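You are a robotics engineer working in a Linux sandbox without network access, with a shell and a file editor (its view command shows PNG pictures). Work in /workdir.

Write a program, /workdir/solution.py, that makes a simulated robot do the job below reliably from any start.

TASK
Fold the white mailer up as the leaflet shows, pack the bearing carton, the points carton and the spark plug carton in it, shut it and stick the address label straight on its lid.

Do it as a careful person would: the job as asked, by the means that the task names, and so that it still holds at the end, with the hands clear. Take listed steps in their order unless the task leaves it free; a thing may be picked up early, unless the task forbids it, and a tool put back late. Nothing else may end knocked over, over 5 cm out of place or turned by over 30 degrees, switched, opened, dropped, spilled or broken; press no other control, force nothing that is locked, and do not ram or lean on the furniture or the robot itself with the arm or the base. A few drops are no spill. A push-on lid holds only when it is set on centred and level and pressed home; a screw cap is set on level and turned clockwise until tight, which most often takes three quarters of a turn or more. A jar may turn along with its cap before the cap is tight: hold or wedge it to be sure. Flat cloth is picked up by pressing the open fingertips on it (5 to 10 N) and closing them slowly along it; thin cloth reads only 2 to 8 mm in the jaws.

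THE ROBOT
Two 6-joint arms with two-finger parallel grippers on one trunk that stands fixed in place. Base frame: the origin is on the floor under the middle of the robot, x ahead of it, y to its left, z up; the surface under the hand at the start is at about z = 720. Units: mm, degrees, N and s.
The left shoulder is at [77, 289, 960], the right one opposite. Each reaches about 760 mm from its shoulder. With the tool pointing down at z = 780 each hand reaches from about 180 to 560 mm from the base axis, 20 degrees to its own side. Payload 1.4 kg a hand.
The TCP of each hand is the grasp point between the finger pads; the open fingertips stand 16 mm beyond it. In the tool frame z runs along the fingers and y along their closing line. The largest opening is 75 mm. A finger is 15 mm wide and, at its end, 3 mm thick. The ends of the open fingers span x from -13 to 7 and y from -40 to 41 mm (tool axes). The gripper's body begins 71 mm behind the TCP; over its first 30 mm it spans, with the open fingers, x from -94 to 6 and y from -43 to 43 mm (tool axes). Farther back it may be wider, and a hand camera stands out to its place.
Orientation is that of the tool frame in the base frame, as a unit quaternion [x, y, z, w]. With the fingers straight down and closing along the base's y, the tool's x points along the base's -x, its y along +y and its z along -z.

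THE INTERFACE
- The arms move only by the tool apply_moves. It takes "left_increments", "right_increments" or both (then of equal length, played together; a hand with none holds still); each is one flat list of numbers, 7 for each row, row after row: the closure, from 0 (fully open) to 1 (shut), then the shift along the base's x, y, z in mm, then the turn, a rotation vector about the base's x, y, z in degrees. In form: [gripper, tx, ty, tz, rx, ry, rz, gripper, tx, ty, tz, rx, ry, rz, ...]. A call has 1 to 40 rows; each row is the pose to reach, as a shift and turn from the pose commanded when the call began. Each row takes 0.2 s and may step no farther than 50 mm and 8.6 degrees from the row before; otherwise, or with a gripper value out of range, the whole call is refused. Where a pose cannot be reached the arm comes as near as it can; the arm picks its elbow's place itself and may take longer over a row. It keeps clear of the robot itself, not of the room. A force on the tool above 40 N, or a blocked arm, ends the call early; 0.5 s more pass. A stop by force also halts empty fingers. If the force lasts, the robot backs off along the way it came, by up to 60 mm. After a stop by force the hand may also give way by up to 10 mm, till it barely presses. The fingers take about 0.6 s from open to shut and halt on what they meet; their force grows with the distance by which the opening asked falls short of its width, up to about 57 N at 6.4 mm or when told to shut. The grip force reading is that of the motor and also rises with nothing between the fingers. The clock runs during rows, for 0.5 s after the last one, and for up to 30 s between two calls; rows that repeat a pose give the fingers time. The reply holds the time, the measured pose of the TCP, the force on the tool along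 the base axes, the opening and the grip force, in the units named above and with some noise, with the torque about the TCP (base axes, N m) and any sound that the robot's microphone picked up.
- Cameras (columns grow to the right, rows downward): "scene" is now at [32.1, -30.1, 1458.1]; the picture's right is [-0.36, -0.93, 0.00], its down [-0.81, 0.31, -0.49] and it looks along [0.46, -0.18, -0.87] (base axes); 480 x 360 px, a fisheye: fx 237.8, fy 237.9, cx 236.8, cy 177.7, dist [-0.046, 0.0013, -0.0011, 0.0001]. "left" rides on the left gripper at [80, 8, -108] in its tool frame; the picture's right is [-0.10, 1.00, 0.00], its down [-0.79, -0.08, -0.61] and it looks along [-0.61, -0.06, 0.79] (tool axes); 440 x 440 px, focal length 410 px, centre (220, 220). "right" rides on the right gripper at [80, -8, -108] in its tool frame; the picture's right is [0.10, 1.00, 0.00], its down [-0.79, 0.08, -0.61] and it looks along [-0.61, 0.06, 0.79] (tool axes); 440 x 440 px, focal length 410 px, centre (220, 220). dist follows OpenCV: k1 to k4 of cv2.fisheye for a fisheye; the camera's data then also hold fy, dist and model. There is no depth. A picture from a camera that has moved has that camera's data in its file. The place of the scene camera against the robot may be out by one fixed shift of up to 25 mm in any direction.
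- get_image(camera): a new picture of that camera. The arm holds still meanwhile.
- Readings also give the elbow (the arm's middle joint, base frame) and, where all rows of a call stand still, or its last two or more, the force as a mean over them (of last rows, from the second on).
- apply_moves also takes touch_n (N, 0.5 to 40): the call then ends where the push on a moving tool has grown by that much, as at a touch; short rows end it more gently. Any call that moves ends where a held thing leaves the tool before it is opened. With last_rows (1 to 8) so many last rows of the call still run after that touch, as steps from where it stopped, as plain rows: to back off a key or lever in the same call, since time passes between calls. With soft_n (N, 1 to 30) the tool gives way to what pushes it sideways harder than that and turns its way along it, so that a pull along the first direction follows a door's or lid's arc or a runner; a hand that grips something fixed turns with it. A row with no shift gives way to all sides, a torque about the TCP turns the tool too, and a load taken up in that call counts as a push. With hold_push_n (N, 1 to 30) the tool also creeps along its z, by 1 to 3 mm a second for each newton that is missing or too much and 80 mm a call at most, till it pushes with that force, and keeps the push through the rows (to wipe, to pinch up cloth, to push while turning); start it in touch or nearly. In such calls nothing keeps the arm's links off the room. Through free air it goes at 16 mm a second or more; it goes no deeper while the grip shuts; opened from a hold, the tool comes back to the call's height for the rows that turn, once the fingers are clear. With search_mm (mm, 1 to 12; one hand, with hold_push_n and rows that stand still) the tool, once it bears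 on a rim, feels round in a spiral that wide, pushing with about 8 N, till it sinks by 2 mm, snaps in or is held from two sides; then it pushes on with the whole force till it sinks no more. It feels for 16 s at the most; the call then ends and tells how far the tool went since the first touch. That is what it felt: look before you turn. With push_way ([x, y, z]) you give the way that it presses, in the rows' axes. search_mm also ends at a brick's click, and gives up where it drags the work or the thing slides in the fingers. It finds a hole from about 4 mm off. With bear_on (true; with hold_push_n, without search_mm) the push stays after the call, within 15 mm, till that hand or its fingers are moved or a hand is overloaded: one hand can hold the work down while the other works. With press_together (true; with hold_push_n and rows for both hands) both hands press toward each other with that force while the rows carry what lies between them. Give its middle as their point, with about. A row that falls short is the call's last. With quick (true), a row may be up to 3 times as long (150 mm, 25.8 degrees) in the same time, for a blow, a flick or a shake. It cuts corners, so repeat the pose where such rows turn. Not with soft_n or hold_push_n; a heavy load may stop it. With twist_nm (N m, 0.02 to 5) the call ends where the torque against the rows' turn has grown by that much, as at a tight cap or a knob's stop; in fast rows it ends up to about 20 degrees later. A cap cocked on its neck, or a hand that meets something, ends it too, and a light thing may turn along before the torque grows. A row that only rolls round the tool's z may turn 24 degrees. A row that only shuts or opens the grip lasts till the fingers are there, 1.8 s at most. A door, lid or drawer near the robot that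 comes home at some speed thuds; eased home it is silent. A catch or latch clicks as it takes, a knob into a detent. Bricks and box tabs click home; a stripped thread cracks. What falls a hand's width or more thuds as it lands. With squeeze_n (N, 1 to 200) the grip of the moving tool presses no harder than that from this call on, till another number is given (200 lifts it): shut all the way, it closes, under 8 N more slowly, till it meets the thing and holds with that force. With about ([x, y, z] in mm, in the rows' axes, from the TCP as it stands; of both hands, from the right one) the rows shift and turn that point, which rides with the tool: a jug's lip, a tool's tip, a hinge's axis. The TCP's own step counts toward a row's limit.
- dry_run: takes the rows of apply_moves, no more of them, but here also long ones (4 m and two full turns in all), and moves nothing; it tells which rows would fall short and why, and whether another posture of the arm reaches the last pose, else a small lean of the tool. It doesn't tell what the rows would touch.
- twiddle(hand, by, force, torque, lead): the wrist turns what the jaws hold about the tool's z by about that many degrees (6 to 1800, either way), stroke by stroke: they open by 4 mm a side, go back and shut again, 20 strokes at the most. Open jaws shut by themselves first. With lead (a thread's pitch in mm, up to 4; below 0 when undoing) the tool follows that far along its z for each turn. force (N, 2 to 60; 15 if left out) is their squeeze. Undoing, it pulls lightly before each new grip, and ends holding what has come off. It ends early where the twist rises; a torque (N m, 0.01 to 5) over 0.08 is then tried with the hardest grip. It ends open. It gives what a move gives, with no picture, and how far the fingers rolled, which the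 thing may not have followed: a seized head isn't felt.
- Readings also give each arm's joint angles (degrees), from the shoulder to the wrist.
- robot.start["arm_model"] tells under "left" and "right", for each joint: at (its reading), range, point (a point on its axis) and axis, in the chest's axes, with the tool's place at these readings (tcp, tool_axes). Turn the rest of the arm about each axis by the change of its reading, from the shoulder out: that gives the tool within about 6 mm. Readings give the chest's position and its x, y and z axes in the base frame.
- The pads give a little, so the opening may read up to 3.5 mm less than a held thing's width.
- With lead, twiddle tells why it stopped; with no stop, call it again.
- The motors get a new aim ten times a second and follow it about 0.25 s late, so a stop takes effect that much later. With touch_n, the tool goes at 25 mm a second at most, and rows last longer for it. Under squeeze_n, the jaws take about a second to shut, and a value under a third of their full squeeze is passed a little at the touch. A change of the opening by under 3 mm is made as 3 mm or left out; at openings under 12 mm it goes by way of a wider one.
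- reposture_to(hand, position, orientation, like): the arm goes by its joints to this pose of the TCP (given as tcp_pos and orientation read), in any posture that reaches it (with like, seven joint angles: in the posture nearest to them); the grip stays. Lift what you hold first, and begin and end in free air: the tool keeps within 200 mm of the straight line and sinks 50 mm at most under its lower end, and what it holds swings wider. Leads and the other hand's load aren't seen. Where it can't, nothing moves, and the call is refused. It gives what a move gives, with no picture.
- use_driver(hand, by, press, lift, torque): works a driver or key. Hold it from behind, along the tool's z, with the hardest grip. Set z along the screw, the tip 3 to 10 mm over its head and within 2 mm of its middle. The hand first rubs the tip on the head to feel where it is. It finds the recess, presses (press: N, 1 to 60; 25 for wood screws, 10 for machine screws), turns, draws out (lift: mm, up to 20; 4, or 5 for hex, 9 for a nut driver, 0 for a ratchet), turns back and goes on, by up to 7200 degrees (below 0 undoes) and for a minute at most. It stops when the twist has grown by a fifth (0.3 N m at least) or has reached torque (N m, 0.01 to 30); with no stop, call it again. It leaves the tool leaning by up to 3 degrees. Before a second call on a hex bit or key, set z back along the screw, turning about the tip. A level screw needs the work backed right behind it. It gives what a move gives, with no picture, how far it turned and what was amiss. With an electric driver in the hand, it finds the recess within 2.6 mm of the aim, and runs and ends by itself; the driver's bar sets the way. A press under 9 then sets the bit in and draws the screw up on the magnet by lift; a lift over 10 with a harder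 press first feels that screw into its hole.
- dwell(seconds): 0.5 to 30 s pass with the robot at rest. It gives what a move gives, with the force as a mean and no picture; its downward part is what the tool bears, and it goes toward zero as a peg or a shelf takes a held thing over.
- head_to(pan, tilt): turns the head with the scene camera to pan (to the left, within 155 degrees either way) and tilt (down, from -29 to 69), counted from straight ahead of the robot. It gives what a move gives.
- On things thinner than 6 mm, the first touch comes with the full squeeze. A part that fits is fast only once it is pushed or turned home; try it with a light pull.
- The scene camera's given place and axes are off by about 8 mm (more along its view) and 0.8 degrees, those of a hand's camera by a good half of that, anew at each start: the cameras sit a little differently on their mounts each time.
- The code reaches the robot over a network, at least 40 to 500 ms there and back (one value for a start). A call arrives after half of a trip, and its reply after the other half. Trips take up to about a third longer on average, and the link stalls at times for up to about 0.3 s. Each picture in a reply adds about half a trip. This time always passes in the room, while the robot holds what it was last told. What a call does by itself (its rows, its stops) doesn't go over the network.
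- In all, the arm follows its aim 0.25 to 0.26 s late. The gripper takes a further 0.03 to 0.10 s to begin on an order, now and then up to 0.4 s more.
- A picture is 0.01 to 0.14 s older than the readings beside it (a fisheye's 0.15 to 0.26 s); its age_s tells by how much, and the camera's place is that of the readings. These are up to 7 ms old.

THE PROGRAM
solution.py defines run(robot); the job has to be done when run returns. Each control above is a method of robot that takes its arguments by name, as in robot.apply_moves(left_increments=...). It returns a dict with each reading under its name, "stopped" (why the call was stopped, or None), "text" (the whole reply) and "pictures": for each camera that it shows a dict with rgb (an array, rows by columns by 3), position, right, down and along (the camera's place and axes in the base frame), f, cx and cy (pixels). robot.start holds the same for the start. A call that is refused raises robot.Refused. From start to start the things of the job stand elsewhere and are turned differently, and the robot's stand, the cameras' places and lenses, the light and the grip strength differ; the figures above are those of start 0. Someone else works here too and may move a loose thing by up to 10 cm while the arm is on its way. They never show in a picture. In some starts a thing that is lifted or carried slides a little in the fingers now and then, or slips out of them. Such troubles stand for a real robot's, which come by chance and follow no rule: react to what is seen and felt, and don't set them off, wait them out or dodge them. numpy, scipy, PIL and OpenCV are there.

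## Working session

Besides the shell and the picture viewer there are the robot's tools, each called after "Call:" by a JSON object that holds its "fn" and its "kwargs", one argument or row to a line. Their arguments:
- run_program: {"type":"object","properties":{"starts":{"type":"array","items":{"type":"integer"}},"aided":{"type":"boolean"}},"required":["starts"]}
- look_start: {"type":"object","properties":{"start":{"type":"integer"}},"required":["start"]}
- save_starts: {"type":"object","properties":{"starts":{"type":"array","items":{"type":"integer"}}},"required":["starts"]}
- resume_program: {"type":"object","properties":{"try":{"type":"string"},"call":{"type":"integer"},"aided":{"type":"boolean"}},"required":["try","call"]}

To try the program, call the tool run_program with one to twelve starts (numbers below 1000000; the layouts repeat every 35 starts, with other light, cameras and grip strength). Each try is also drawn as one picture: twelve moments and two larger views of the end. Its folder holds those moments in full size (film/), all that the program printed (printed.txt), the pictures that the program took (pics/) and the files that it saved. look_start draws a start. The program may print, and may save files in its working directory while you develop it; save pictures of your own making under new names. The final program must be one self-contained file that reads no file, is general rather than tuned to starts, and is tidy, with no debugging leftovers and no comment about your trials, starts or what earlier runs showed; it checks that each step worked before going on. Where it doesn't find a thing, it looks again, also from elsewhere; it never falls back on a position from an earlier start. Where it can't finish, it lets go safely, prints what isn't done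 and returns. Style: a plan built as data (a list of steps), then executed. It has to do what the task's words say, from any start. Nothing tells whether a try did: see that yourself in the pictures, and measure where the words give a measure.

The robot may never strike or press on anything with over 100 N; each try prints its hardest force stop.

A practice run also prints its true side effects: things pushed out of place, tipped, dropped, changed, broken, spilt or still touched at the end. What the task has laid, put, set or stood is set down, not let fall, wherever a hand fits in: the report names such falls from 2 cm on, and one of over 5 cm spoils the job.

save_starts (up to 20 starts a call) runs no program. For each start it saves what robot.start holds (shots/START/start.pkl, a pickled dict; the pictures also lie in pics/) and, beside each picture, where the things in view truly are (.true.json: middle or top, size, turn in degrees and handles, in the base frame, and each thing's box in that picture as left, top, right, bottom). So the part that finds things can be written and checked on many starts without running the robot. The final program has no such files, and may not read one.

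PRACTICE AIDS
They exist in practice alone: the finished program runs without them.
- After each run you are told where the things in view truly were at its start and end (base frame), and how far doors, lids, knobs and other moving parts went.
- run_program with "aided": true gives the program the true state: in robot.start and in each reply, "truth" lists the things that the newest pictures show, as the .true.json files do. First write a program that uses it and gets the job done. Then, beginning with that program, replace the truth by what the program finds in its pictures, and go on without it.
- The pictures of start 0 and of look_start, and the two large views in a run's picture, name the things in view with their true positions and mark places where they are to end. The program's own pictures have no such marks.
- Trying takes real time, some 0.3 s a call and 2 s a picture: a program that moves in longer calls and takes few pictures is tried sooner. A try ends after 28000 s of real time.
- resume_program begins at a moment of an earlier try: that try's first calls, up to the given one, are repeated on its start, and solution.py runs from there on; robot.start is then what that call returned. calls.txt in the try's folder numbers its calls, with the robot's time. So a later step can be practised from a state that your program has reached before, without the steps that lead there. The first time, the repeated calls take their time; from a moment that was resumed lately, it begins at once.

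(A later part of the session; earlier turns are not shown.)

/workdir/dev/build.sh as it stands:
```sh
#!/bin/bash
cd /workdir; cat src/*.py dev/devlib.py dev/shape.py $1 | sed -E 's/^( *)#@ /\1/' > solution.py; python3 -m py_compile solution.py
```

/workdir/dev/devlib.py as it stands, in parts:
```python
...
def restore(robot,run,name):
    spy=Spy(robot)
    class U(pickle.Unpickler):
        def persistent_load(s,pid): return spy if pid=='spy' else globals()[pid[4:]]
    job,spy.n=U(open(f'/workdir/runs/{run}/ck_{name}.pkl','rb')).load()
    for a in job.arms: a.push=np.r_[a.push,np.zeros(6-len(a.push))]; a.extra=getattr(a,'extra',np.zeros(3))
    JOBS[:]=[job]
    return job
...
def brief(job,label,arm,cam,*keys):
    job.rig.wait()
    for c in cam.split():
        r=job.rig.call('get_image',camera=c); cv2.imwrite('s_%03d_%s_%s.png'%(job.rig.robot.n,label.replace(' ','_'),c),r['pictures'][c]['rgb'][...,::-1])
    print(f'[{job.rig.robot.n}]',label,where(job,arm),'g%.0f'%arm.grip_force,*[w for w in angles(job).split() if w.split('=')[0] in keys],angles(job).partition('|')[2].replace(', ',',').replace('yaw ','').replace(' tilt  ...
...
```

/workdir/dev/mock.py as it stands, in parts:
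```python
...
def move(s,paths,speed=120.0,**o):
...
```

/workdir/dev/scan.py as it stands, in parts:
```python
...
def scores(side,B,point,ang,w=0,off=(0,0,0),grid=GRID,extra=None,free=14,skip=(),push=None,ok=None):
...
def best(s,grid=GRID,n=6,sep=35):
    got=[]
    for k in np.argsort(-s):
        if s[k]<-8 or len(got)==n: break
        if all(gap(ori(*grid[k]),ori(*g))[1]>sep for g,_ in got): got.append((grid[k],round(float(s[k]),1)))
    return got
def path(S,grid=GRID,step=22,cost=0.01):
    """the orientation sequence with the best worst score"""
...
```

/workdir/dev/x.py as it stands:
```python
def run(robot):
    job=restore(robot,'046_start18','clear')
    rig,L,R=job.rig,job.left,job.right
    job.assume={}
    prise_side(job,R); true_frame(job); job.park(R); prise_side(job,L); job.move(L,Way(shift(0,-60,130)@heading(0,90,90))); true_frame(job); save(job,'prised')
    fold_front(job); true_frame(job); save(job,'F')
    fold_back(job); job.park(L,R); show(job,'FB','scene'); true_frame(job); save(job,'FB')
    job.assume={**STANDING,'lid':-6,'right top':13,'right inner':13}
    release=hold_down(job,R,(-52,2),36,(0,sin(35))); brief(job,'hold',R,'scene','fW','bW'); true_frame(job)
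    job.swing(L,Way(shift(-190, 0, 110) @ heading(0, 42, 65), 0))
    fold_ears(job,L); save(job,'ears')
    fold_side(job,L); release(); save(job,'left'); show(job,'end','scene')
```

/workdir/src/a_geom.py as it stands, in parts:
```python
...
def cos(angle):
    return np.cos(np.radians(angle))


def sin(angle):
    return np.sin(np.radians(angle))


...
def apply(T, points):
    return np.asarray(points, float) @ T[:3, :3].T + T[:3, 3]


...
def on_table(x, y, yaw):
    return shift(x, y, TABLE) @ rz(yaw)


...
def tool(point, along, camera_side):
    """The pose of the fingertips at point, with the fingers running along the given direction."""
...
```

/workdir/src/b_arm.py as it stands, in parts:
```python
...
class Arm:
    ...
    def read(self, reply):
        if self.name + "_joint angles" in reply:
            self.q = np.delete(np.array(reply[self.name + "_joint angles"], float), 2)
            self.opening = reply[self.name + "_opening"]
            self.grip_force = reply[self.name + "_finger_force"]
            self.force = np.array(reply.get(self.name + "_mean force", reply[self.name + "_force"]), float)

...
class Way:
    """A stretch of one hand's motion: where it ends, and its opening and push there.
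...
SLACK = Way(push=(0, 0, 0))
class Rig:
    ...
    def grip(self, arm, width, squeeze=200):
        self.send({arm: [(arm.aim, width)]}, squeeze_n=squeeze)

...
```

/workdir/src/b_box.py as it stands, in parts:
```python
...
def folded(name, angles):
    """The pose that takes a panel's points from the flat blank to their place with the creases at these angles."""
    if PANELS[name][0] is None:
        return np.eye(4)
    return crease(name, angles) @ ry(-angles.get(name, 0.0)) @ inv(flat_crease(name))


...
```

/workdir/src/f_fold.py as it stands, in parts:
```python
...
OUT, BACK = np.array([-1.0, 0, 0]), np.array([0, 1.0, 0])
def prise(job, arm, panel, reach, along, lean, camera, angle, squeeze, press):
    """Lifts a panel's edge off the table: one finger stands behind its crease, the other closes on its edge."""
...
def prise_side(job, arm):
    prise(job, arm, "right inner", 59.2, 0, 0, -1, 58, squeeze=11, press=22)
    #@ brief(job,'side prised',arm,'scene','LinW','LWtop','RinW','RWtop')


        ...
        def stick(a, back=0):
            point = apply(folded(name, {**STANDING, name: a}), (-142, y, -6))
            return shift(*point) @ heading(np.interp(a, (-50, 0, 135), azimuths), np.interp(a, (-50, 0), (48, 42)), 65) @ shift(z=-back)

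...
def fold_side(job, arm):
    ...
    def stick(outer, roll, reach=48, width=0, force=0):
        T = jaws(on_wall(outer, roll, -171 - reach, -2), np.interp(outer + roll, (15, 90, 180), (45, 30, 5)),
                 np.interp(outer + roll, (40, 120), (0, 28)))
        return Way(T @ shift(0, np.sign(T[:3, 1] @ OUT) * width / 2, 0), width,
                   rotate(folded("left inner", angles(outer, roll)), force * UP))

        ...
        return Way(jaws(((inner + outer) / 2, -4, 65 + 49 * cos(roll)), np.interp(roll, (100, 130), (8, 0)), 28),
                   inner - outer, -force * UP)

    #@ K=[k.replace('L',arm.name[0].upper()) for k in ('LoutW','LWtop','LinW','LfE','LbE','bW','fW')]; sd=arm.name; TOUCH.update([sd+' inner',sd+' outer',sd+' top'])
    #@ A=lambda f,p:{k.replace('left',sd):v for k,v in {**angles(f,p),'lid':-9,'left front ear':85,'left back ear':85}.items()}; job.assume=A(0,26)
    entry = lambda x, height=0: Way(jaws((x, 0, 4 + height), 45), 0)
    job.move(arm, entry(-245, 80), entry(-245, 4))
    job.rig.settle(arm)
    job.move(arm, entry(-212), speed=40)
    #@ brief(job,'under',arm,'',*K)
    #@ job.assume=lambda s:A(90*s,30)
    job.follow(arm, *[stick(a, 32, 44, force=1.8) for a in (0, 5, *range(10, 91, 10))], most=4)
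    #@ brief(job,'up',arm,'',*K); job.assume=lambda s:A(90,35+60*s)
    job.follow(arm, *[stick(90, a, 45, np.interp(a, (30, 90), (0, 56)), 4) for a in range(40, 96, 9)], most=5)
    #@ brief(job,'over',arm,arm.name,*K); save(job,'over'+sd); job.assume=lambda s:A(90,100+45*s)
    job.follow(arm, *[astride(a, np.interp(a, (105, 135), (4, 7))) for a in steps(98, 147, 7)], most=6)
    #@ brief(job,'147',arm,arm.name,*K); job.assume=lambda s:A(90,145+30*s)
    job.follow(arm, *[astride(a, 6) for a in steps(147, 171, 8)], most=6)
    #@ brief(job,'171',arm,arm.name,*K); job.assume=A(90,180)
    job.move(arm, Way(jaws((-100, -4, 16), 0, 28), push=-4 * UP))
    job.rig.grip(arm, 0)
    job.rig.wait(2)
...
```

```bash
cd /workdir; python3 - <<'E'
p='src/f_fold.py'; s=open(p).read()
s=s.replace('''prise(job, arm, "right inner", 59.2, 0, 0, -1, 58,''','''prise(job, arm, "left inner", 59.2, 0, -20, 1, 44,''')
s=s.replace("entry(-212)","entry(-217)").replace("stick(a, 32, 44, force=1.8) for a in (0, 5, *range(10, 91, 10))","stick(a, 22, 47, force=1.8) for a in (0, 5, *range(10, 91, 10))").replace("A(0,26)","A(0,14)").replace("A(90*s,30)","A(90*s,22)")
s=s.replace("np.interp(a, (30, 90), (0, 56)), 4) for a in range(40, 96, 9)]","np.interp(a, (25, 90), (0, 56)), 4) for a in range(32, 96, 9)]")
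open(p,'w').write(s)
E
dev/build.sh dev/x.py && python3 dev/mock.py 35 | sed -E 's/\[l left wing:f[12]@[0-9]+ -?[0-9]\]//g' | grep -vE ': *$' | head -12
```

```text
-- prised
-- side prised
-- prised
-- side prised
  m21 line 832: [l LOAD@75mm -12]
-- prised
  m30 line 875: [r front:f1@48 4]
-- front
  m31 line 879: [r front:f1@45 4]
-- front done
-- prised
-- wing
```

Call:
{"fn": "resume_program", "kwargs": {
  "try": "046_start18",
  "call": 82,
  "aided": true
}}

```text
start 18: the program ran to its end; ended at 743 s after 307 calls; force stops 0; side effects: none; picture: runs/048_start18/film.png
truly, at the start (base frame, mm): white mailer middle [434.0, 31.0, 721.0], turned -88.0 degrees; bearing carton middle [612.0, 225.0, 729.0], turned 66.0 degrees; white mailer inside top [438.0, 31.0, 723.0], turned -88.0 degrees; points carton middle [446.0, -271.0, 730.0], turned -70.0 degrees; spark plug carton middle [565.0, 334.0, 732.0], turned -166.0 degrees; address label middle [598.0, -321.0, 795.0], turned -72.0 degrees; white mailer right front ear middle [347.0, -100.0, 721.0], turned to -0.0 degrees (shut 90.0, open 0.0); white mailer front wall middle [342.0, 28.0, 721.0], turned to 0.0 degrees (shut 90.0, open 0.0); white mailer right outer wall middle [438.0, -103.0, 721.0], turned to 0.0 degrees (shut 90.0, open 0.0); white mailer right wall top middle [439.0, -137.0, 721.0], turned to 0.0 degrees (shut 90.0, open 0.0); white mailer right inner wall middle [440.0, -171.0, 721.0], turned to 0.0 degrees (shut 90.0, open 0.0); white mailer left front ear middle [339.0, 155.0, 721.0], turned to -0.0 degrees (shut 90.0, open 0.0); white mailer right back ear middle [529.0, -94.0, 721.0], turned to 0.0 degrees (shut 90.0, open 0.0); white mailer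 left inner wall middle [428.0, 232.0, 721.0], turned to 0.0 degrees (shut 90.0, open 0.0); white mailer back wall middle [526.0, 33.0, 721.0], turned to -0.0 degrees (shut 90.0, open 0.0); white mailer left outer wall middle [430.0, 164.0, 721.0], turned to 0.0 degrees (shut 90.0, open 0.0)
truly, at the end (base frame, mm): white mailer middle [448.0, 36.0, 721.0], turned -92.0 degrees; bearing carton middle [395.0, 443.0, 729.0], turned 40.0 degrees; white mailer inside top [452.0, 36.0, 723.0], turned -92.0 degrees; points carton middle [446.0, -271.0, 730.0], turned -70.0 degrees; address label middle [598.0, -321.0, 795.0], turned -72.0 degrees; white mailer left front ear middle [413.0, 142.0, 754.0], turned to 78.7 degrees (shut 90.0, open 0.0); white mailer left lid wing middle [518.0, 148.0, 843.0], turned to 2.3 degrees (shut 90.0, open 0.0); white mailer left outer wall middle [453.0, 170.0, 722.0], turned to 0.0 degrees (shut 90.0, open 0.0); white mailer front wall middle [383.0, 38.0, 751.0], turned to 82.1 degrees (shut 90.0, open 0.0); white mailer left wall top middle [455.0, 203.0, 722.0], turned to -0.1 degrees (shut 90.0, open 0.0); white mailer left back ear middle [516.0, 161.0, 751.0], turned to 0.4 degrees (shut 90.0, open 0.0); white mailer left inner wall middle [456.0, 235.0, 731.0], turned to 19.0 degrees (shut 90.0, open 0.0); white mailer right inner wall middle [441.0, -164.0, 731.0], turned to 18.7 degrees (shut 90.0, open 0.0); white mailer lid middle [515.0, 33.0, 842.0], turned to 0.0 degrees (shut 90.0, open 0.0); white mailer right wall top middle [442.0, -132.0, 722.0], turned to -0.3 degrees (shut 90.0, open 0.0); white mailer back wall middle [511.0, 33.0, 752.0], turned to 87.6 degrees (shut 90.0, open 0.0)
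truly, parts that move: white mailer right front ear turns from 90 (shut) to 0 (open) degrees: -0 at the start, -73.5 to -0 on the way, -41.2 at the end; white mailer front wall turns from 90 (shut) to 0 (open) degrees: 0 at the start, 0 to 159.5 on the way, 82.1 at the end; white mailer right outer wall turns from 90 (shut) to 0 (open) degrees: 0 at the start, -0.1 to 0.1 on the way, 0.1 at the end; white mailer right wall top turns from 90 (shut) to 0 (open) degrees: 0 at the start, -0.3 to 8.8 on the way, -0.3 at the end; white mailer right inner wall turns from 90 (shut) to 0 (open) degrees: 0 at the start, 0 to 40.5 on the way, 18.7 at the end; white mailer left front ear turns from 90 (shut) to 0 (open) degrees: -0 at the start, -73.5 to 133.1 on the way, 78.7 at the end; white mailer right back ear turns from 90 (shut) to 0 (open) degrees: 0 at the start, -27.8 to 0 on the way, -13.5 at the end; white mailer left inner wall turns from 90 (shut) to 0 (open) degrees: 0 at the start, 0 to 39.4 on the way, 19 at the end
 F call 184
[200] prised l [-110.4  190.6   24.8] F[-1.6 -4.1 15.8] w47 g12 LinW=19 Llidwing=35 LWtop=0 RinW=19 RWtop=0  [436,37,722] -88
[204] wing l [-117.7  181.8   60.6] F[ 1.5  3.3 -0.7] w67 g0 bW=0 Llidwing=16 lid=0  [436,37,722] -88
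[228] under l [-123.9  186.4   15.2] F[-0.3 -2.7  1. ] w30 g0 bW=0 fW=95 Llidwing=16 lid=0  [436,37,721] -88
[246] pinch l [-90.4 122.  110.6] F[-0.1  1.3  0.6] w3 g28 bW=58 fW=95 Llidwing=19 lid=6  [436,37,721] -88
[261] 138 l [-87.7 -38.4  81.1] F[-0.7 -1.3  7.5] w3 g29 fW=95 Llidwing=-11 lid=7  [440,36,721] -88
[271] pressed r [47.3 23.6 28.9] F[ 2.1  3.6 14.1] w0 g42 bW=148 fW=95 Llidwing=-10 lid=-7  [442,36,721] -89
[275] returned l [-88.4  50.  126.6] F[ 1.1 -2.   3.3] w3 g29 bW=100 Llidwing=3 lid=0  [442,34,723] -91 tilt 1
[280] back done l [-161.3   45.5  148.3] F[ 1.3 -1.8  0.1] w26 g0 Llidwing=2  [441,37,721] -89
[283] FB | LfE=-42 LinW=19 LWtop=0 RinW=19 | [441, 37, 721] yaw -89 tilt 0
CHECKPOINT FB call 283
[295] hold r [52.6  1.3  3.8] F[ 0.5 -3.2 22.1] w36 g0 bW=88 fW=95  [441,37,721] -89
[312] front ear l [-74.9 -24.8  34.1] F[-0.9  1.8 -1.1] w0 g42 bW=87 fW=82 LbE=-14 LfE=133 RbE=-14 RfE=-42  [448,35,721] -92
[329] back ear l [-75.3  29.6  36.1] F[-0.1  1.5 -1.4] w0 g42 bW=88 fW=82 LbE=0 LfE=79 RbE=-14 RfE=-42  [448,35,721] -92
CHECKPOINT ears call 330
[340] under l [-219.7   -0.9    1.3] F[-1.8  2.1 -0.6] w0 g42 bW=88 fW=82 LbE=0 LfE=79 LinW=18 LoutW=0 LWtop=0  [448,35,721] -92
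[352] up l [-90.3  -0.9 110.6] F[ 0.5  2.1 -0.3] w0 g42 bW=88 fW=82 LbE=0 LfE=79 LoutW=0 LWtop=-1  [448,35,721] -92
[362] over l [-88.5   0.6  64.8] F[-0.8 -1.1  0.7] w56 g0 bW=88 fW=82 LbE=0 LfE=79 LinW=19 LoutW=0 LWtop=-1  [448,35,721] -92
CHECKPOINT overleft call 362
[371] 147 l [-90.6  -7.6  20.1] F[ 0.1 -0.1  0.8] w37 g0 bW=88 fW=82 LbE=0 LfE=79 LinW=19 LoutW=0 LWtop=-1  [448,35,721] -92
[376] 171 l [-98.4  -2.9  17.1] F[ 0.4 -0.1  0.9] w18 g0 bW=88 fW=82 LbE=0 LfE=79 LinW=19 LoutW=0 LWtop=-1  [448,35,721] -92
[381] squeezed l [-96.1 -11.9   6.2] F[1.8 0.7 3.9] w2 g55 bW=88 fW=82 LbE=0 LfE=86 LinW=19 LoutW=0 LWtop=0  [448,36,721] -92
CHECKPOINT sqleft call 381
[386] side done l [-99.7 -42.8  97.3] F[ 0.5  1.4 -0.4] w30 g0 bW=88 fW=82 LbE=0 LfE=79 LoutW=0 LWtop=0  [448,36,721] -92
CHECKPOINT left call 387
[389] end l [-100.   -43.2   97.4] F[ 0.5  1.3 -0.2] w30 r [264.6 -55.4 128. ] F[-0.7  0.9 -0.1] w36 | bW=88 fW=82 LbE=0 LfE=79 LinW=19 Llidwing=2 LoutW=0 LWtop=0 lid=0 RfE=-41 RinW=19 RWtop=0 | [448, 36, 721] yaw -92 tilt 0
```

```bash
cd /workdir; head -14 runs/048_start18/printed.txt | cut -c1-150; awk '$1>=296 && $1<=352' runs/048_start18/moves.txt | cut -c1-90
```

```text
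[98] prised r [192.8  -3.1  22.5] F[-1.4 -0.  18.7] w54 g11 fW=0 LinW=0 RinW=40 RWtop=0  [434,29,722] -88
[103] side prised r [201.   -1.8  69.8] F[-1.3  1.5 -0.6] w74 g0 LinW=0 LWtop=0 RinW=19 RWtop=0  [434,30,722] -88
[120] prised l [-193.     1.6   26.6] F[-1.4 -2.7 21. ] w54 g12 fW=0 LinW=39 Llidwing=0 LWtop=0  [433,34,722] -88
[125] side prised l [-200.9   -1.1   69.6] F[ 0.7  1.8 -0.4] w75 g0 LinW=19  [433,34,722] -88
CHECKPOINT prised call 126
[141] prised l [-47.4 -84.8  18.7] F[-1.8 -1.  26.3] w65 g9 fW=29 LinW=19 RinW=19 RWtop=0  [432,33,721] -88
[178] front l [-38.9   1.3  29.9] F[-1.4 -5.3  9.4] w24 g1 fW=159  [434,34,721] -89
[184] front done l [-46.3 -56.  124.8] F[ 0.2  0.  -1. ] w24 g0 fW=95  [434,34,722] -89
CHECKPOINT F call 184
[200] prised l [-110.4  190.6   24.8] F[-1.6 -4.1 15.8] w47 g12 LinW=19 Llidwing=35 LWtop=0 RinW=19 RWtop=0  [436,37,722] -88
[204] wing l [-117.7  181.8   60.6] F[ 1.5  3.3 -0.7] w67 g0 bW=0 Llidwing=16 lid=0  [436,37,722] -88
[228] under l [-123.9  186.4   15.2] F[-0.3 -2.7  1. ] w30 g0 bW=0 fW=95 Llidwing=16 lid=0  [436,37,721] -88
[246] pinch l [-90.4 122.  110.6] F[-0.1  1.3  0.6] w3 g28 bW=58 fW=95 Llidwing=19 lid=6  [436,37,721] -88
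[261] 138 l [-87.7 -38.4  81.1] F[-0.7 -1.3  7.5] w3 g29 fW=95 Llidwing=-11 lid=7  [440,36,721] -88
296 l want[-190.   -0.  110.] miss[-2. -2. -3.] push[0. 0. 0.] w0 g42
297 l want[-124.  -97.   35.] miss[ -0. -11.  -4.] push[0. 0. 0.] w0 g42
298 l want[-133.  -89.   35.] miss[-4.  2. -5.] push[0.3 1.  0. ] w0 g43
299 l want[-139.  -80.   35.] miss[-3.  7. -3.] push[0.9 0.9 0.6] w0 g42
300 l want[-142.  -69.   35.] miss[3. 1. 3.] push[0.8 0.  1.5] w0 g42
301 l want[-143.  -58.   35.] miss[ 5. -1.  5.] push[ 0.  -0.2  1.4] w0 g42
302 l want[-140.  -47.   35.] miss[ 1. -1.  3.] push[-0.9 -0.2  1.1] w0 g42
303 l want[-135.  -37.   35.] miss[ -1. -12.  -2.] push[-0.8  0.   0.5] w0 g43
304 l want[-127.  -29.   35.] miss[-2. -4. -3.] push[0.1 1.5 0. ] w0 g43
305 l want[-118.  -23.   35.] miss[-2.  7.  2.] push[0.6 2.  0.1] w0 g43
306 l want[-107.  -19.   35.] miss[-0.  7.  2.] push[0.7 1.3 0. ] w0 g42
307 l want[-96. -19.  35.] miss[-1.  6.  1.] push[0.6 0.6 0.1] w0 g42
308 l want[-85. -21.  35.] miss[-0.  1. -0.] push[0.7 0.1 0.1] w0 g42
309 l want[-75. -27.  35.] miss[-0.  1. -2.] push[ 0.6 -0.   0.1] w0 g42
313 l want[-180.  -47.   88.] miss[-1.  6. -1.] push[0. 0. 0.] w0 g43
314 l want[-124.   96.   35.] miss[-7.  6.  8.] push[0. 0. 0.] w0 g43
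315 l want[-133.   89.   35.] miss[-0. 12.  8.] push[ 1.4 -0.1 -1.4] w0 g42
316 l want[-139.   79.   35.] miss[ 3. 10. 13.] push[ 1.5 -1.3 -1.9] w0 g42
317 l want[-142.   69.   35.] miss[ 5.  7. 17.] push[ 0.9 -1.7 -2.3] w0 g42
318 l want[-143.   58.   35.] miss[ 6. -4. 15.] push[ 0.4 -1.5 -2.6] w0 g42
319 l want[-140.   47.   35.] miss[ 4.  7. 14.] push[ 0.3 -0.5 -2.9] w0 g42
320 l want[-135.   37.   35.] miss[-2. 15. 13.] push[ 0.1 -0.7 -2.9] w0 g42
321 l want[-127.   29.   35.] miss[ -3. -18. -17.] push[ 0.4 -1.2 -2.7] w0 g42
322 l want[-118.   23.   35.] miss[-1. -6. -7.] push[ 0.6  0.4 -1.1] w0 g42
323 l want[-107.   19.   35.] miss[-0. -0. -3.] push[ 0.5  0.8 -0.3] w0 g42
324 l want[-96.  19.  35.] miss[ 2. -1. -1.] push[0.3 0.7 0.3] w0 g42
325 l want[-85.  21.  35.] miss[-0.  1. -0.] push[-0.2  0.6  0.6] w0 g43
326 l want[-75.  26.  35.] miss[1. 1. 0.] push[-0.3  0.4  0.8] w0 g42
330 l want[-181.    9.   88.] miss[-1.  5. -4.] push[0. 0. 0.] w0 g42
331 l want[-245.   -0.    8.] miss[ 0. -1. -1.] push[0. 0. 0.] w0 g42
339 l want[-217.   -0.    4.] miss[-4. -1. -2.] push[0. 0. 0.] w0 g43
341 l want[-216.   -0.   17.] miss[ 2. -2.  3.] push[1.  0.1 1.9] w0 g43
342 l want[-214.   -0.   27.] miss[ 5. -4.  2.] push[1.1 0.3 1.3] w0 g42
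343 l want[-211.   -0.   36.] miss[ 3. -1. -0.] push[0.5 0.6 1.1] w0 g42
344 l want[-204.   -0.   55.] miss[2. 3. 1.] push[0.2 0.7 1.2] w0 g42
345 l want[-193.   -0.   71.] miss[3. 2. 4.] push[0.  0.3 1. ] w0 g42
346 l want[-179.   -0.   86.] miss[ 2. -1.  0.] push[-0.1  0.1  0.2] w0 g43
347 l want[-164.   -0.   98.] miss[ 1. -0. -0.] push[-0.3  0.1  0.1] w0 g42
348 l want[-146.   -0.  107.] miss[-0. -0. -1.] push[-0.3  0.1 -0.2] w0 g42
349 l want[-127.   -0.  112.] miss[-0. -4. -3.] push[-0.3  0.1 -0.3] w0 g42
350 l want[-107.   -0.  115.] miss[-2.  2. -3.] push[-0.4  0.3 -0.3] w0 g42
351 l want[-88.  -0. 114.] miss[-2. -3. -3.] push[-0.4 -0.   0.1] w0 g42
```

```bash
cd /workdir; cp dev/x.py dev/full1.py; cat > dev/x.py <<'E'
def run(robot):
    job=restore(robot,'045_start18','sq')
    rig,L,R=job.rig,job.left,job.right
    K=('LoutW','LWtop','LinW','LfE','LbE','bW','fW')
    R.aim=R.q.copy(); R.push=np.zeros(6)
    job.move(R,Way(push=(0,5,-19)))
    def jaws(point, tilt, lean=0): return tool(point, (sin(tilt) * cos(lean), sin(lean), -cos(tilt) * cos(lean)), -BACK)
    for sq,F in ((14,24),(20,32),(10,22)):
        job.move(L,Way(jaws((-100,-4,26),0,26),push=(0,0,0))); rig.grip(L,14); job.move(L,jaws((-100,2,33),0,26)); rig.grip(L,0,sq); brief(job,'grip%d'%sq,L,'',*K)
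        for f in (F*.6,F):
            job.move(L,Way(jaws((-100,2,28),0,26),push=(0,.25*f,-f)),speed=40); brief(job,'down%d'%f,L,'left',*K)
    job.move(L,SLACK); rig.grip(L,0,200); brief(job,'hard',L,'left',*K)
    rig.grip(L,25); brief(job,'open',L,'left',*K)
E
dev/build.sh dev/x.py && python3 dev/mock.py 35 | grep -v '^--'
```

```text
(no output)
```

Call:
{"fn": "resume_program", "kwargs": {
  "try": "045_start18",
  "call": 352,
  "aided": true
}}

```text
start 18: the program ran to its end; ended at 681 s after 41 calls; force stops 0; side effects: pk mailer is still touched; pk mailer left inner is still touched; picture: runs/049_start18/film.png
truly, at the start (base frame, mm): white mailer middle [434.0, 31.0, 721.0], turned -88.0 degrees; bearing carton middle [612.0, 225.0, 729.0], turned 66.0 degrees; white mailer inside top [438.0, 31.0, 723.0], turned -88.0 degrees; points carton middle [446.0, -271.0, 730.0], turned -70.0 degrees; spark plug carton middle [565.0, 334.0, 732.0], turned -166.0 degrees; address label middle [598.0, -321.0, 795.0], turned -72.0 degrees; white mailer right front ear middle [347.0, -100.0, 721.0], turned to -0.0 degrees (shut 90.0, open 0.0); white mailer front wall middle [342.0, 28.0, 721.0], turned to 0.0 degrees (shut 90.0, open 0.0); white mailer right outer wall middle [438.0, -103.0, 721.0], turned to 0.0 degrees (shut 90.0, open 0.0); white mailer right wall top middle [439.0, -137.0, 721.0], turned to 0.0 degrees (shut 90.0, open 0.0); white mailer right inner wall middle [440.0, -171.0, 721.0], turned to 0.0 degrees (shut 90.0, open 0.0); white mailer left front ear middle [339.0, 155.0, 721.0], turned to -0.0 degrees (shut 90.0, open 0.0); white mailer right back ear middle [529.0, -94.0, 721.0], turned to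 0.0 degrees (shut 90.0, open 0.0); white mailer left inner wall middle [428.0, 232.0, 721.0], turned to 0.0 degrees (shut 90.0, open 0.0); white mailer back wall middle [526.0, 33.0, 721.0], turned to -0.0 degrees (shut 90.0, open 0.0); white mailer left outer wall middle [430.0, 164.0, 721.0], turned to 0.0 degrees (shut 90.0, open 0.0)
truly, at the end (base frame, mm): white mailer middle [446.0, 31.0, 721.0], turned -87.0 degrees; bearing carton middle [394.0, 445.0, 729.0], turned 40.0 degrees; white mailer inside top [450.0, 32.0, 723.0], turned -87.0 degrees; white mailer left inner wall middle [441.0, 123.0, 757.0], turned to 113.3 degrees (shut 90.0, open 0.0); white mailer left outer wall middle [440.0, 135.0, 752.0], turned to 89.6 degrees (shut 90.0, open 0.0); white mailer left wall top middle [440.0, 132.0, 785.0], turned to 54.4 degrees (shut 90.0, open 0.0); white mailer left front ear middle [402.0, 129.0, 754.0], turned to 89.5 degrees (shut 90.0, open 0.0); white mailer front wall middle [380.0, 28.0, 752.0], turned to 82.7 degrees (shut 90.0, open 0.0); white mailer right outer wall middle [453.0, -102.0, 721.0], turned to 0.0 degrees (shut 90.0, open 0.0); white mailer back wall middle [511.0, 35.0, 752.0], turned to 82.7 degrees (shut 90.0, open 0.0); white mailer right front ear middle [387.0, -99.0, 750.0], turned to -0.9 degrees (shut 90.0, open 0.0); white mailer right back ear middle [518.0, -92.0, 750.0], turned to -1.2 degrees (shut 90.0, open 0.0); white mailer left lid wing middle [515.0, 150.0, 843.0], turned to 1.3 degrees (shut 90.0, open 0.0); white mailer lid middle [522.0, 36.0, 842.0], turned to 0.5 degrees (shut 90.0, open 0.0); white mailer right lid wing middle [528.0, -79.0, 843.0], turned to 0.0 degrees (shut 90.0, open 0.0);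 white mailer right inner wall middle [456.0, -169.0, 722.0], turned to -0.0 degrees (shut 90.0, open 0.0)
truly, parts that move: white mailer right front ear turns from 90 (shut) to 0 (open) degrees: -0 at the start, -1 to -0 on the way, -0.9 at the end; white mailer front wall turns from 90 (shut) to 0 (open) degrees: 0 at the start, 0 to 82.7 on the way, 82.7 at the end; white mailer right outer wall turns from 90 (shut) to 0 (open) degrees: 0 at the start, 0 to 0 on the way, 0 at the end; white mailer right wall top turns from 90 (shut) to 0 (open) degrees: 0 at the start, 0 to 0 on the way, 0 at the end; white mailer right inner wall turns from 90 (shut) to 0 (open) degrees: 0 at the start, 0 to 0 on the way, -0 at the end; white mailer left front ear turns from 90 (shut) to 0 (open) degrees: -0 at the start, -0 to 98.8 on the way, 89.5 at the end; white mailer right back ear turns from 90 (shut) to 0 (open) degrees: 0 at the start, -1.3 to 0 on the way, -1.2 at the end; white mailer left inner wall turns from 90 (shut) to 0 (open) degrees: 0 at the start, 0 to 123.3 on the way, 113.3 at the end
[358] grip14 l [-94.6   1.6  31. ] F[ 2.5  0.8 -0.3] w8 g28 bW=82 fW=82 LfE=90 LinW=121 LoutW=90 LWtop=58  [445,31,721] -87
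[361] down14 l [-94.6   2.2  31.4] F[ 0.8 -5.4 20.7] w8 g28 bW=82 fW=82 LfE=90 LinW=120 LoutW=90 LWtop=59  [445,31,721] -87
[364] down24 l [-95.    1.8  28.4] F[ 0.4 -8.4 28.6] w9 g29 bW=82 fW=82 LfE=90 LinW=119 LoutW=90 LWtop=60  [445,31,721] -87
[369] grip20 l [-94.6   1.5  32.7] F[3.2 0.8 0. ] w8 g27 bW=83 fW=83 LfE=90 LinW=121 LoutW=90 LWtop=58  [445,31,721] -87
[372] down19 l [-94.2   2.7  33.4] F[-0.1 -7.4 26.3] w9 g28 bW=83 fW=83 LfE=90 LinW=120 LoutW=90 LWtop=60  [445,31,721] -87
[375] down32 l [-94.7   1.9  30. ] F[ -0.7 -11.3  36.6] w9 g28 bW=83 fW=83 LfE=90 LinW=118 LoutW=90 LWtop=61  [445,31,721] -87
[380] grip10 l [-94.5   1.4  34.8] F[ 2.5 -0.  -0.1] w9 g22 bW=83 fW=83 LfE=90 LinW=121 LoutW=90 LWtop=58  [445,31,721] -87
[383] down13 l [-94.3   2.6  35.5] F[-0.2 -5.6 20.6] w9 g22 bW=83 fW=83 LfE=90 LinW=119 LoutW=90 LWtop=60  [445,31,721] -87
[386] down22 l [-94.    3.2  33.3] F[-0.7 -8.3 28.9] w9 g23 bW=83 fW=83 LfE=90 LinW=118 LoutW=90 LWtop=61  [446,31,721] -87
[390] hard l [-94.2   2.3  33.5] F[-0.4 -3.7  6.8] w9 g23 bW=83 fW=83 LfE=90 LinW=118 LoutW=90 LWtop=61  [446,31,721] -87
[393] open l [-94.8   1.3  28.8] F[ 0.1 -1.   2.1] w25 g1 bW=83 fW=83 LfE=90 LinW=113 LoutW=90 LWtop=54  [446,31,721] -87
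```

```bash
cd /workdir; cat > /tmp/s1.py <<'E'
exec(open('/workdir/dev/scan.py').read())
B=on_table(435,35,-90); base={'front':87,'back':87,'lid':-2,'left inner':19,'right inner':19,'left front ear':-12,'left back ear':-12}
G=[(az,el,r) for el in range(30,91,10) for az in (range(-60,101,10) if el<90 else [0]) for r in range(-180,180,15)]
for name,y,b in (('left back ear',92,{}),('left front ear',-92,{'left back ear':95})):
    S=[]; A=(-35,-10,20,50,80,110,135,150,165)
    for a in A:
        ang={**base,**b,name:max(a,-12)}; p=apply(folded(name,{**ang,name:a}),(-140,y,-5))
        S.append(scores(1,B,p,ang,grid=G))
    print(name); 
    for a,s,p in zip(A,S,path(S,G,step=25) or A): print(a,p,'  best',best(s,G,3))
E
time python3 /tmp/s1.py
```

```text
left back ear
-35 ((0, 40, 90), 9.4)   best [((0, 50, 90), 10.9), ((-10, 50, 0), 8.0), ((0, 30, 120), 7.5)]
-10 ((0, 40, 90), 1.2)   best [((70, 30, -105), 5.4), ((80, 40, 90), 3.8), ((50, 30, -150), 3.8)]
20 ((-10, 40, 75), 6.5)   best [((-10, 40, 90), 6.7), ((-20, 50, -15), 6.7), ((100, 30, -90), 5.4)]
50 ((10, 40, 90), 8.8)   best [((10, 40, 75), 9.6), ((0, 50, 30), 8.9), ((10, 30, 120), 8.4)]
80 ((30, 30, 105), 11.7)   best [((30, 30, 135), 12.2), ((10, 30, -165), 11.8), ((30, 50, 60), 10.7)]
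110 ((40, 30, 105), 13.3)   best [((40, 30, 105), 13.3), ((50, 30, 150), 12.3), ((20, 40, -135), 11.3)]
135 ((50, 30, 120), 10.6)   best [((50, 30, 135), 13.3), ((20, 40, -135), 12.4), ((40, 40, -165), 10.7)]
150 ((60, 30, 135), 11.7)   best [((30, 40, -135), 12.7), ((60, 30, 135), 11.7), ((70, 40, -180), 10.6)]
165 ((60, 30, 135), 10.6)   best [((40, 40, -135), 12.2), ((70, 30, 135), 11.5), ((90, 30, -165), 11.3)]
left front ear
-35 ((60, 70, 75), 10.8)   best [((100, 70, -90), 16.7), ((100, 70, -45), 14.5), ((90, 60, -135), 14.3)]
-10 ((70, 60, 75), 6.3)   best [((100, 40, -105), 11.1), ((100, 50, -60), 10.9), ((100, 40, -165), 8.7)]
20 ((50, 50, 60), 8.7)   best [((90, 50, -60), 9.6), ((40, 40, 75), 9.4), ((20, 30, -150), 9.2)]
50 ((30, 50, 45), 10.3)   best [((40, 40, 90), 13.4), ((30, 30, 135), 12.5), ((20, 30, -150), 12.1)]
80 ((20, 60, 30), 9.2)   best [((30, 30, 120), 16.4), ((40, 40, 90), 13.1), ((20, 30, -150), 12.7)]
110 ((0, 60, 15), 9.6)   best [((20, 30, 120), 12.2), ((0, 60, 30), 10.7), ((-10, 40, 165), 9.4)]
135 ((-10, 50, 0), 9.1)   best [((-10, 50, 0), 9.1), ((0, 40, 165), 8.7), ((10, 30, 105), 8.4)]
150 ((-20, 50, -15), 8.8)   best [((-20, 50, -15), 8.8), ((0, 50, 45), 6.0), ((10, 30, 90), 6.0)]
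165 ((-30, 50, -30), 7.6)   best [((-30, 50, -30), 7.6), ((-20, 50, 15), 4.8), ((0, 40, 90), 4.4)]
real	0m43.053s
user	0m35.873s
sys	0m4.740s
```

```bash
cd /workdir && ls && ls src dev && wc -l src/*.py dev/*.py && ls runs | tail -5
```

```text
__pycache__
dev
pics
runs
shots
solution.py
src
start0
v
dev:
back1.py
back2_ears.py
build.sh
cam.py
devlib.py
fit0.py
full1.py
kfit.py
kin.py
mock.py
plans.py
scan.py
shape.py
sheet.py
side1.py
x.py
x0.py
x1.py
x2.py
x3.py

src:
a_geom.py
b_arm.py
b_box.py
c_see.py
d_cal.py
e_job.py
f_fold.py
  138 src/a_geom.py
  293 src/b_arm.py
   54 src/b_box.py
  157 src/c_see.py
   73 src/d_cal.py
   90 src/e_job.py
  229 src/f_fold.py
   40 dev/back1.py
   29 dev/back2_ears.py
   17 dev/cam.py
   92 dev/devlib.py
   71 dev/fit0.py
   12 dev/full1.py
   12 dev/kfit.py
   40 dev/kin.py
   65 dev/mock.py
   19 dev/plans.py
   51 dev/scan.py
   54 dev/shape.py
   16 dev/sheet.py
   34 dev/side1.py
   13 dev/x.py
   34 dev/x0.py
   22 dev/x1.py
   38 dev/x2.py
   26 dev/x3.py
 1719 total
045_start18
046_start18
047_start18
048_start18
049_start18
```

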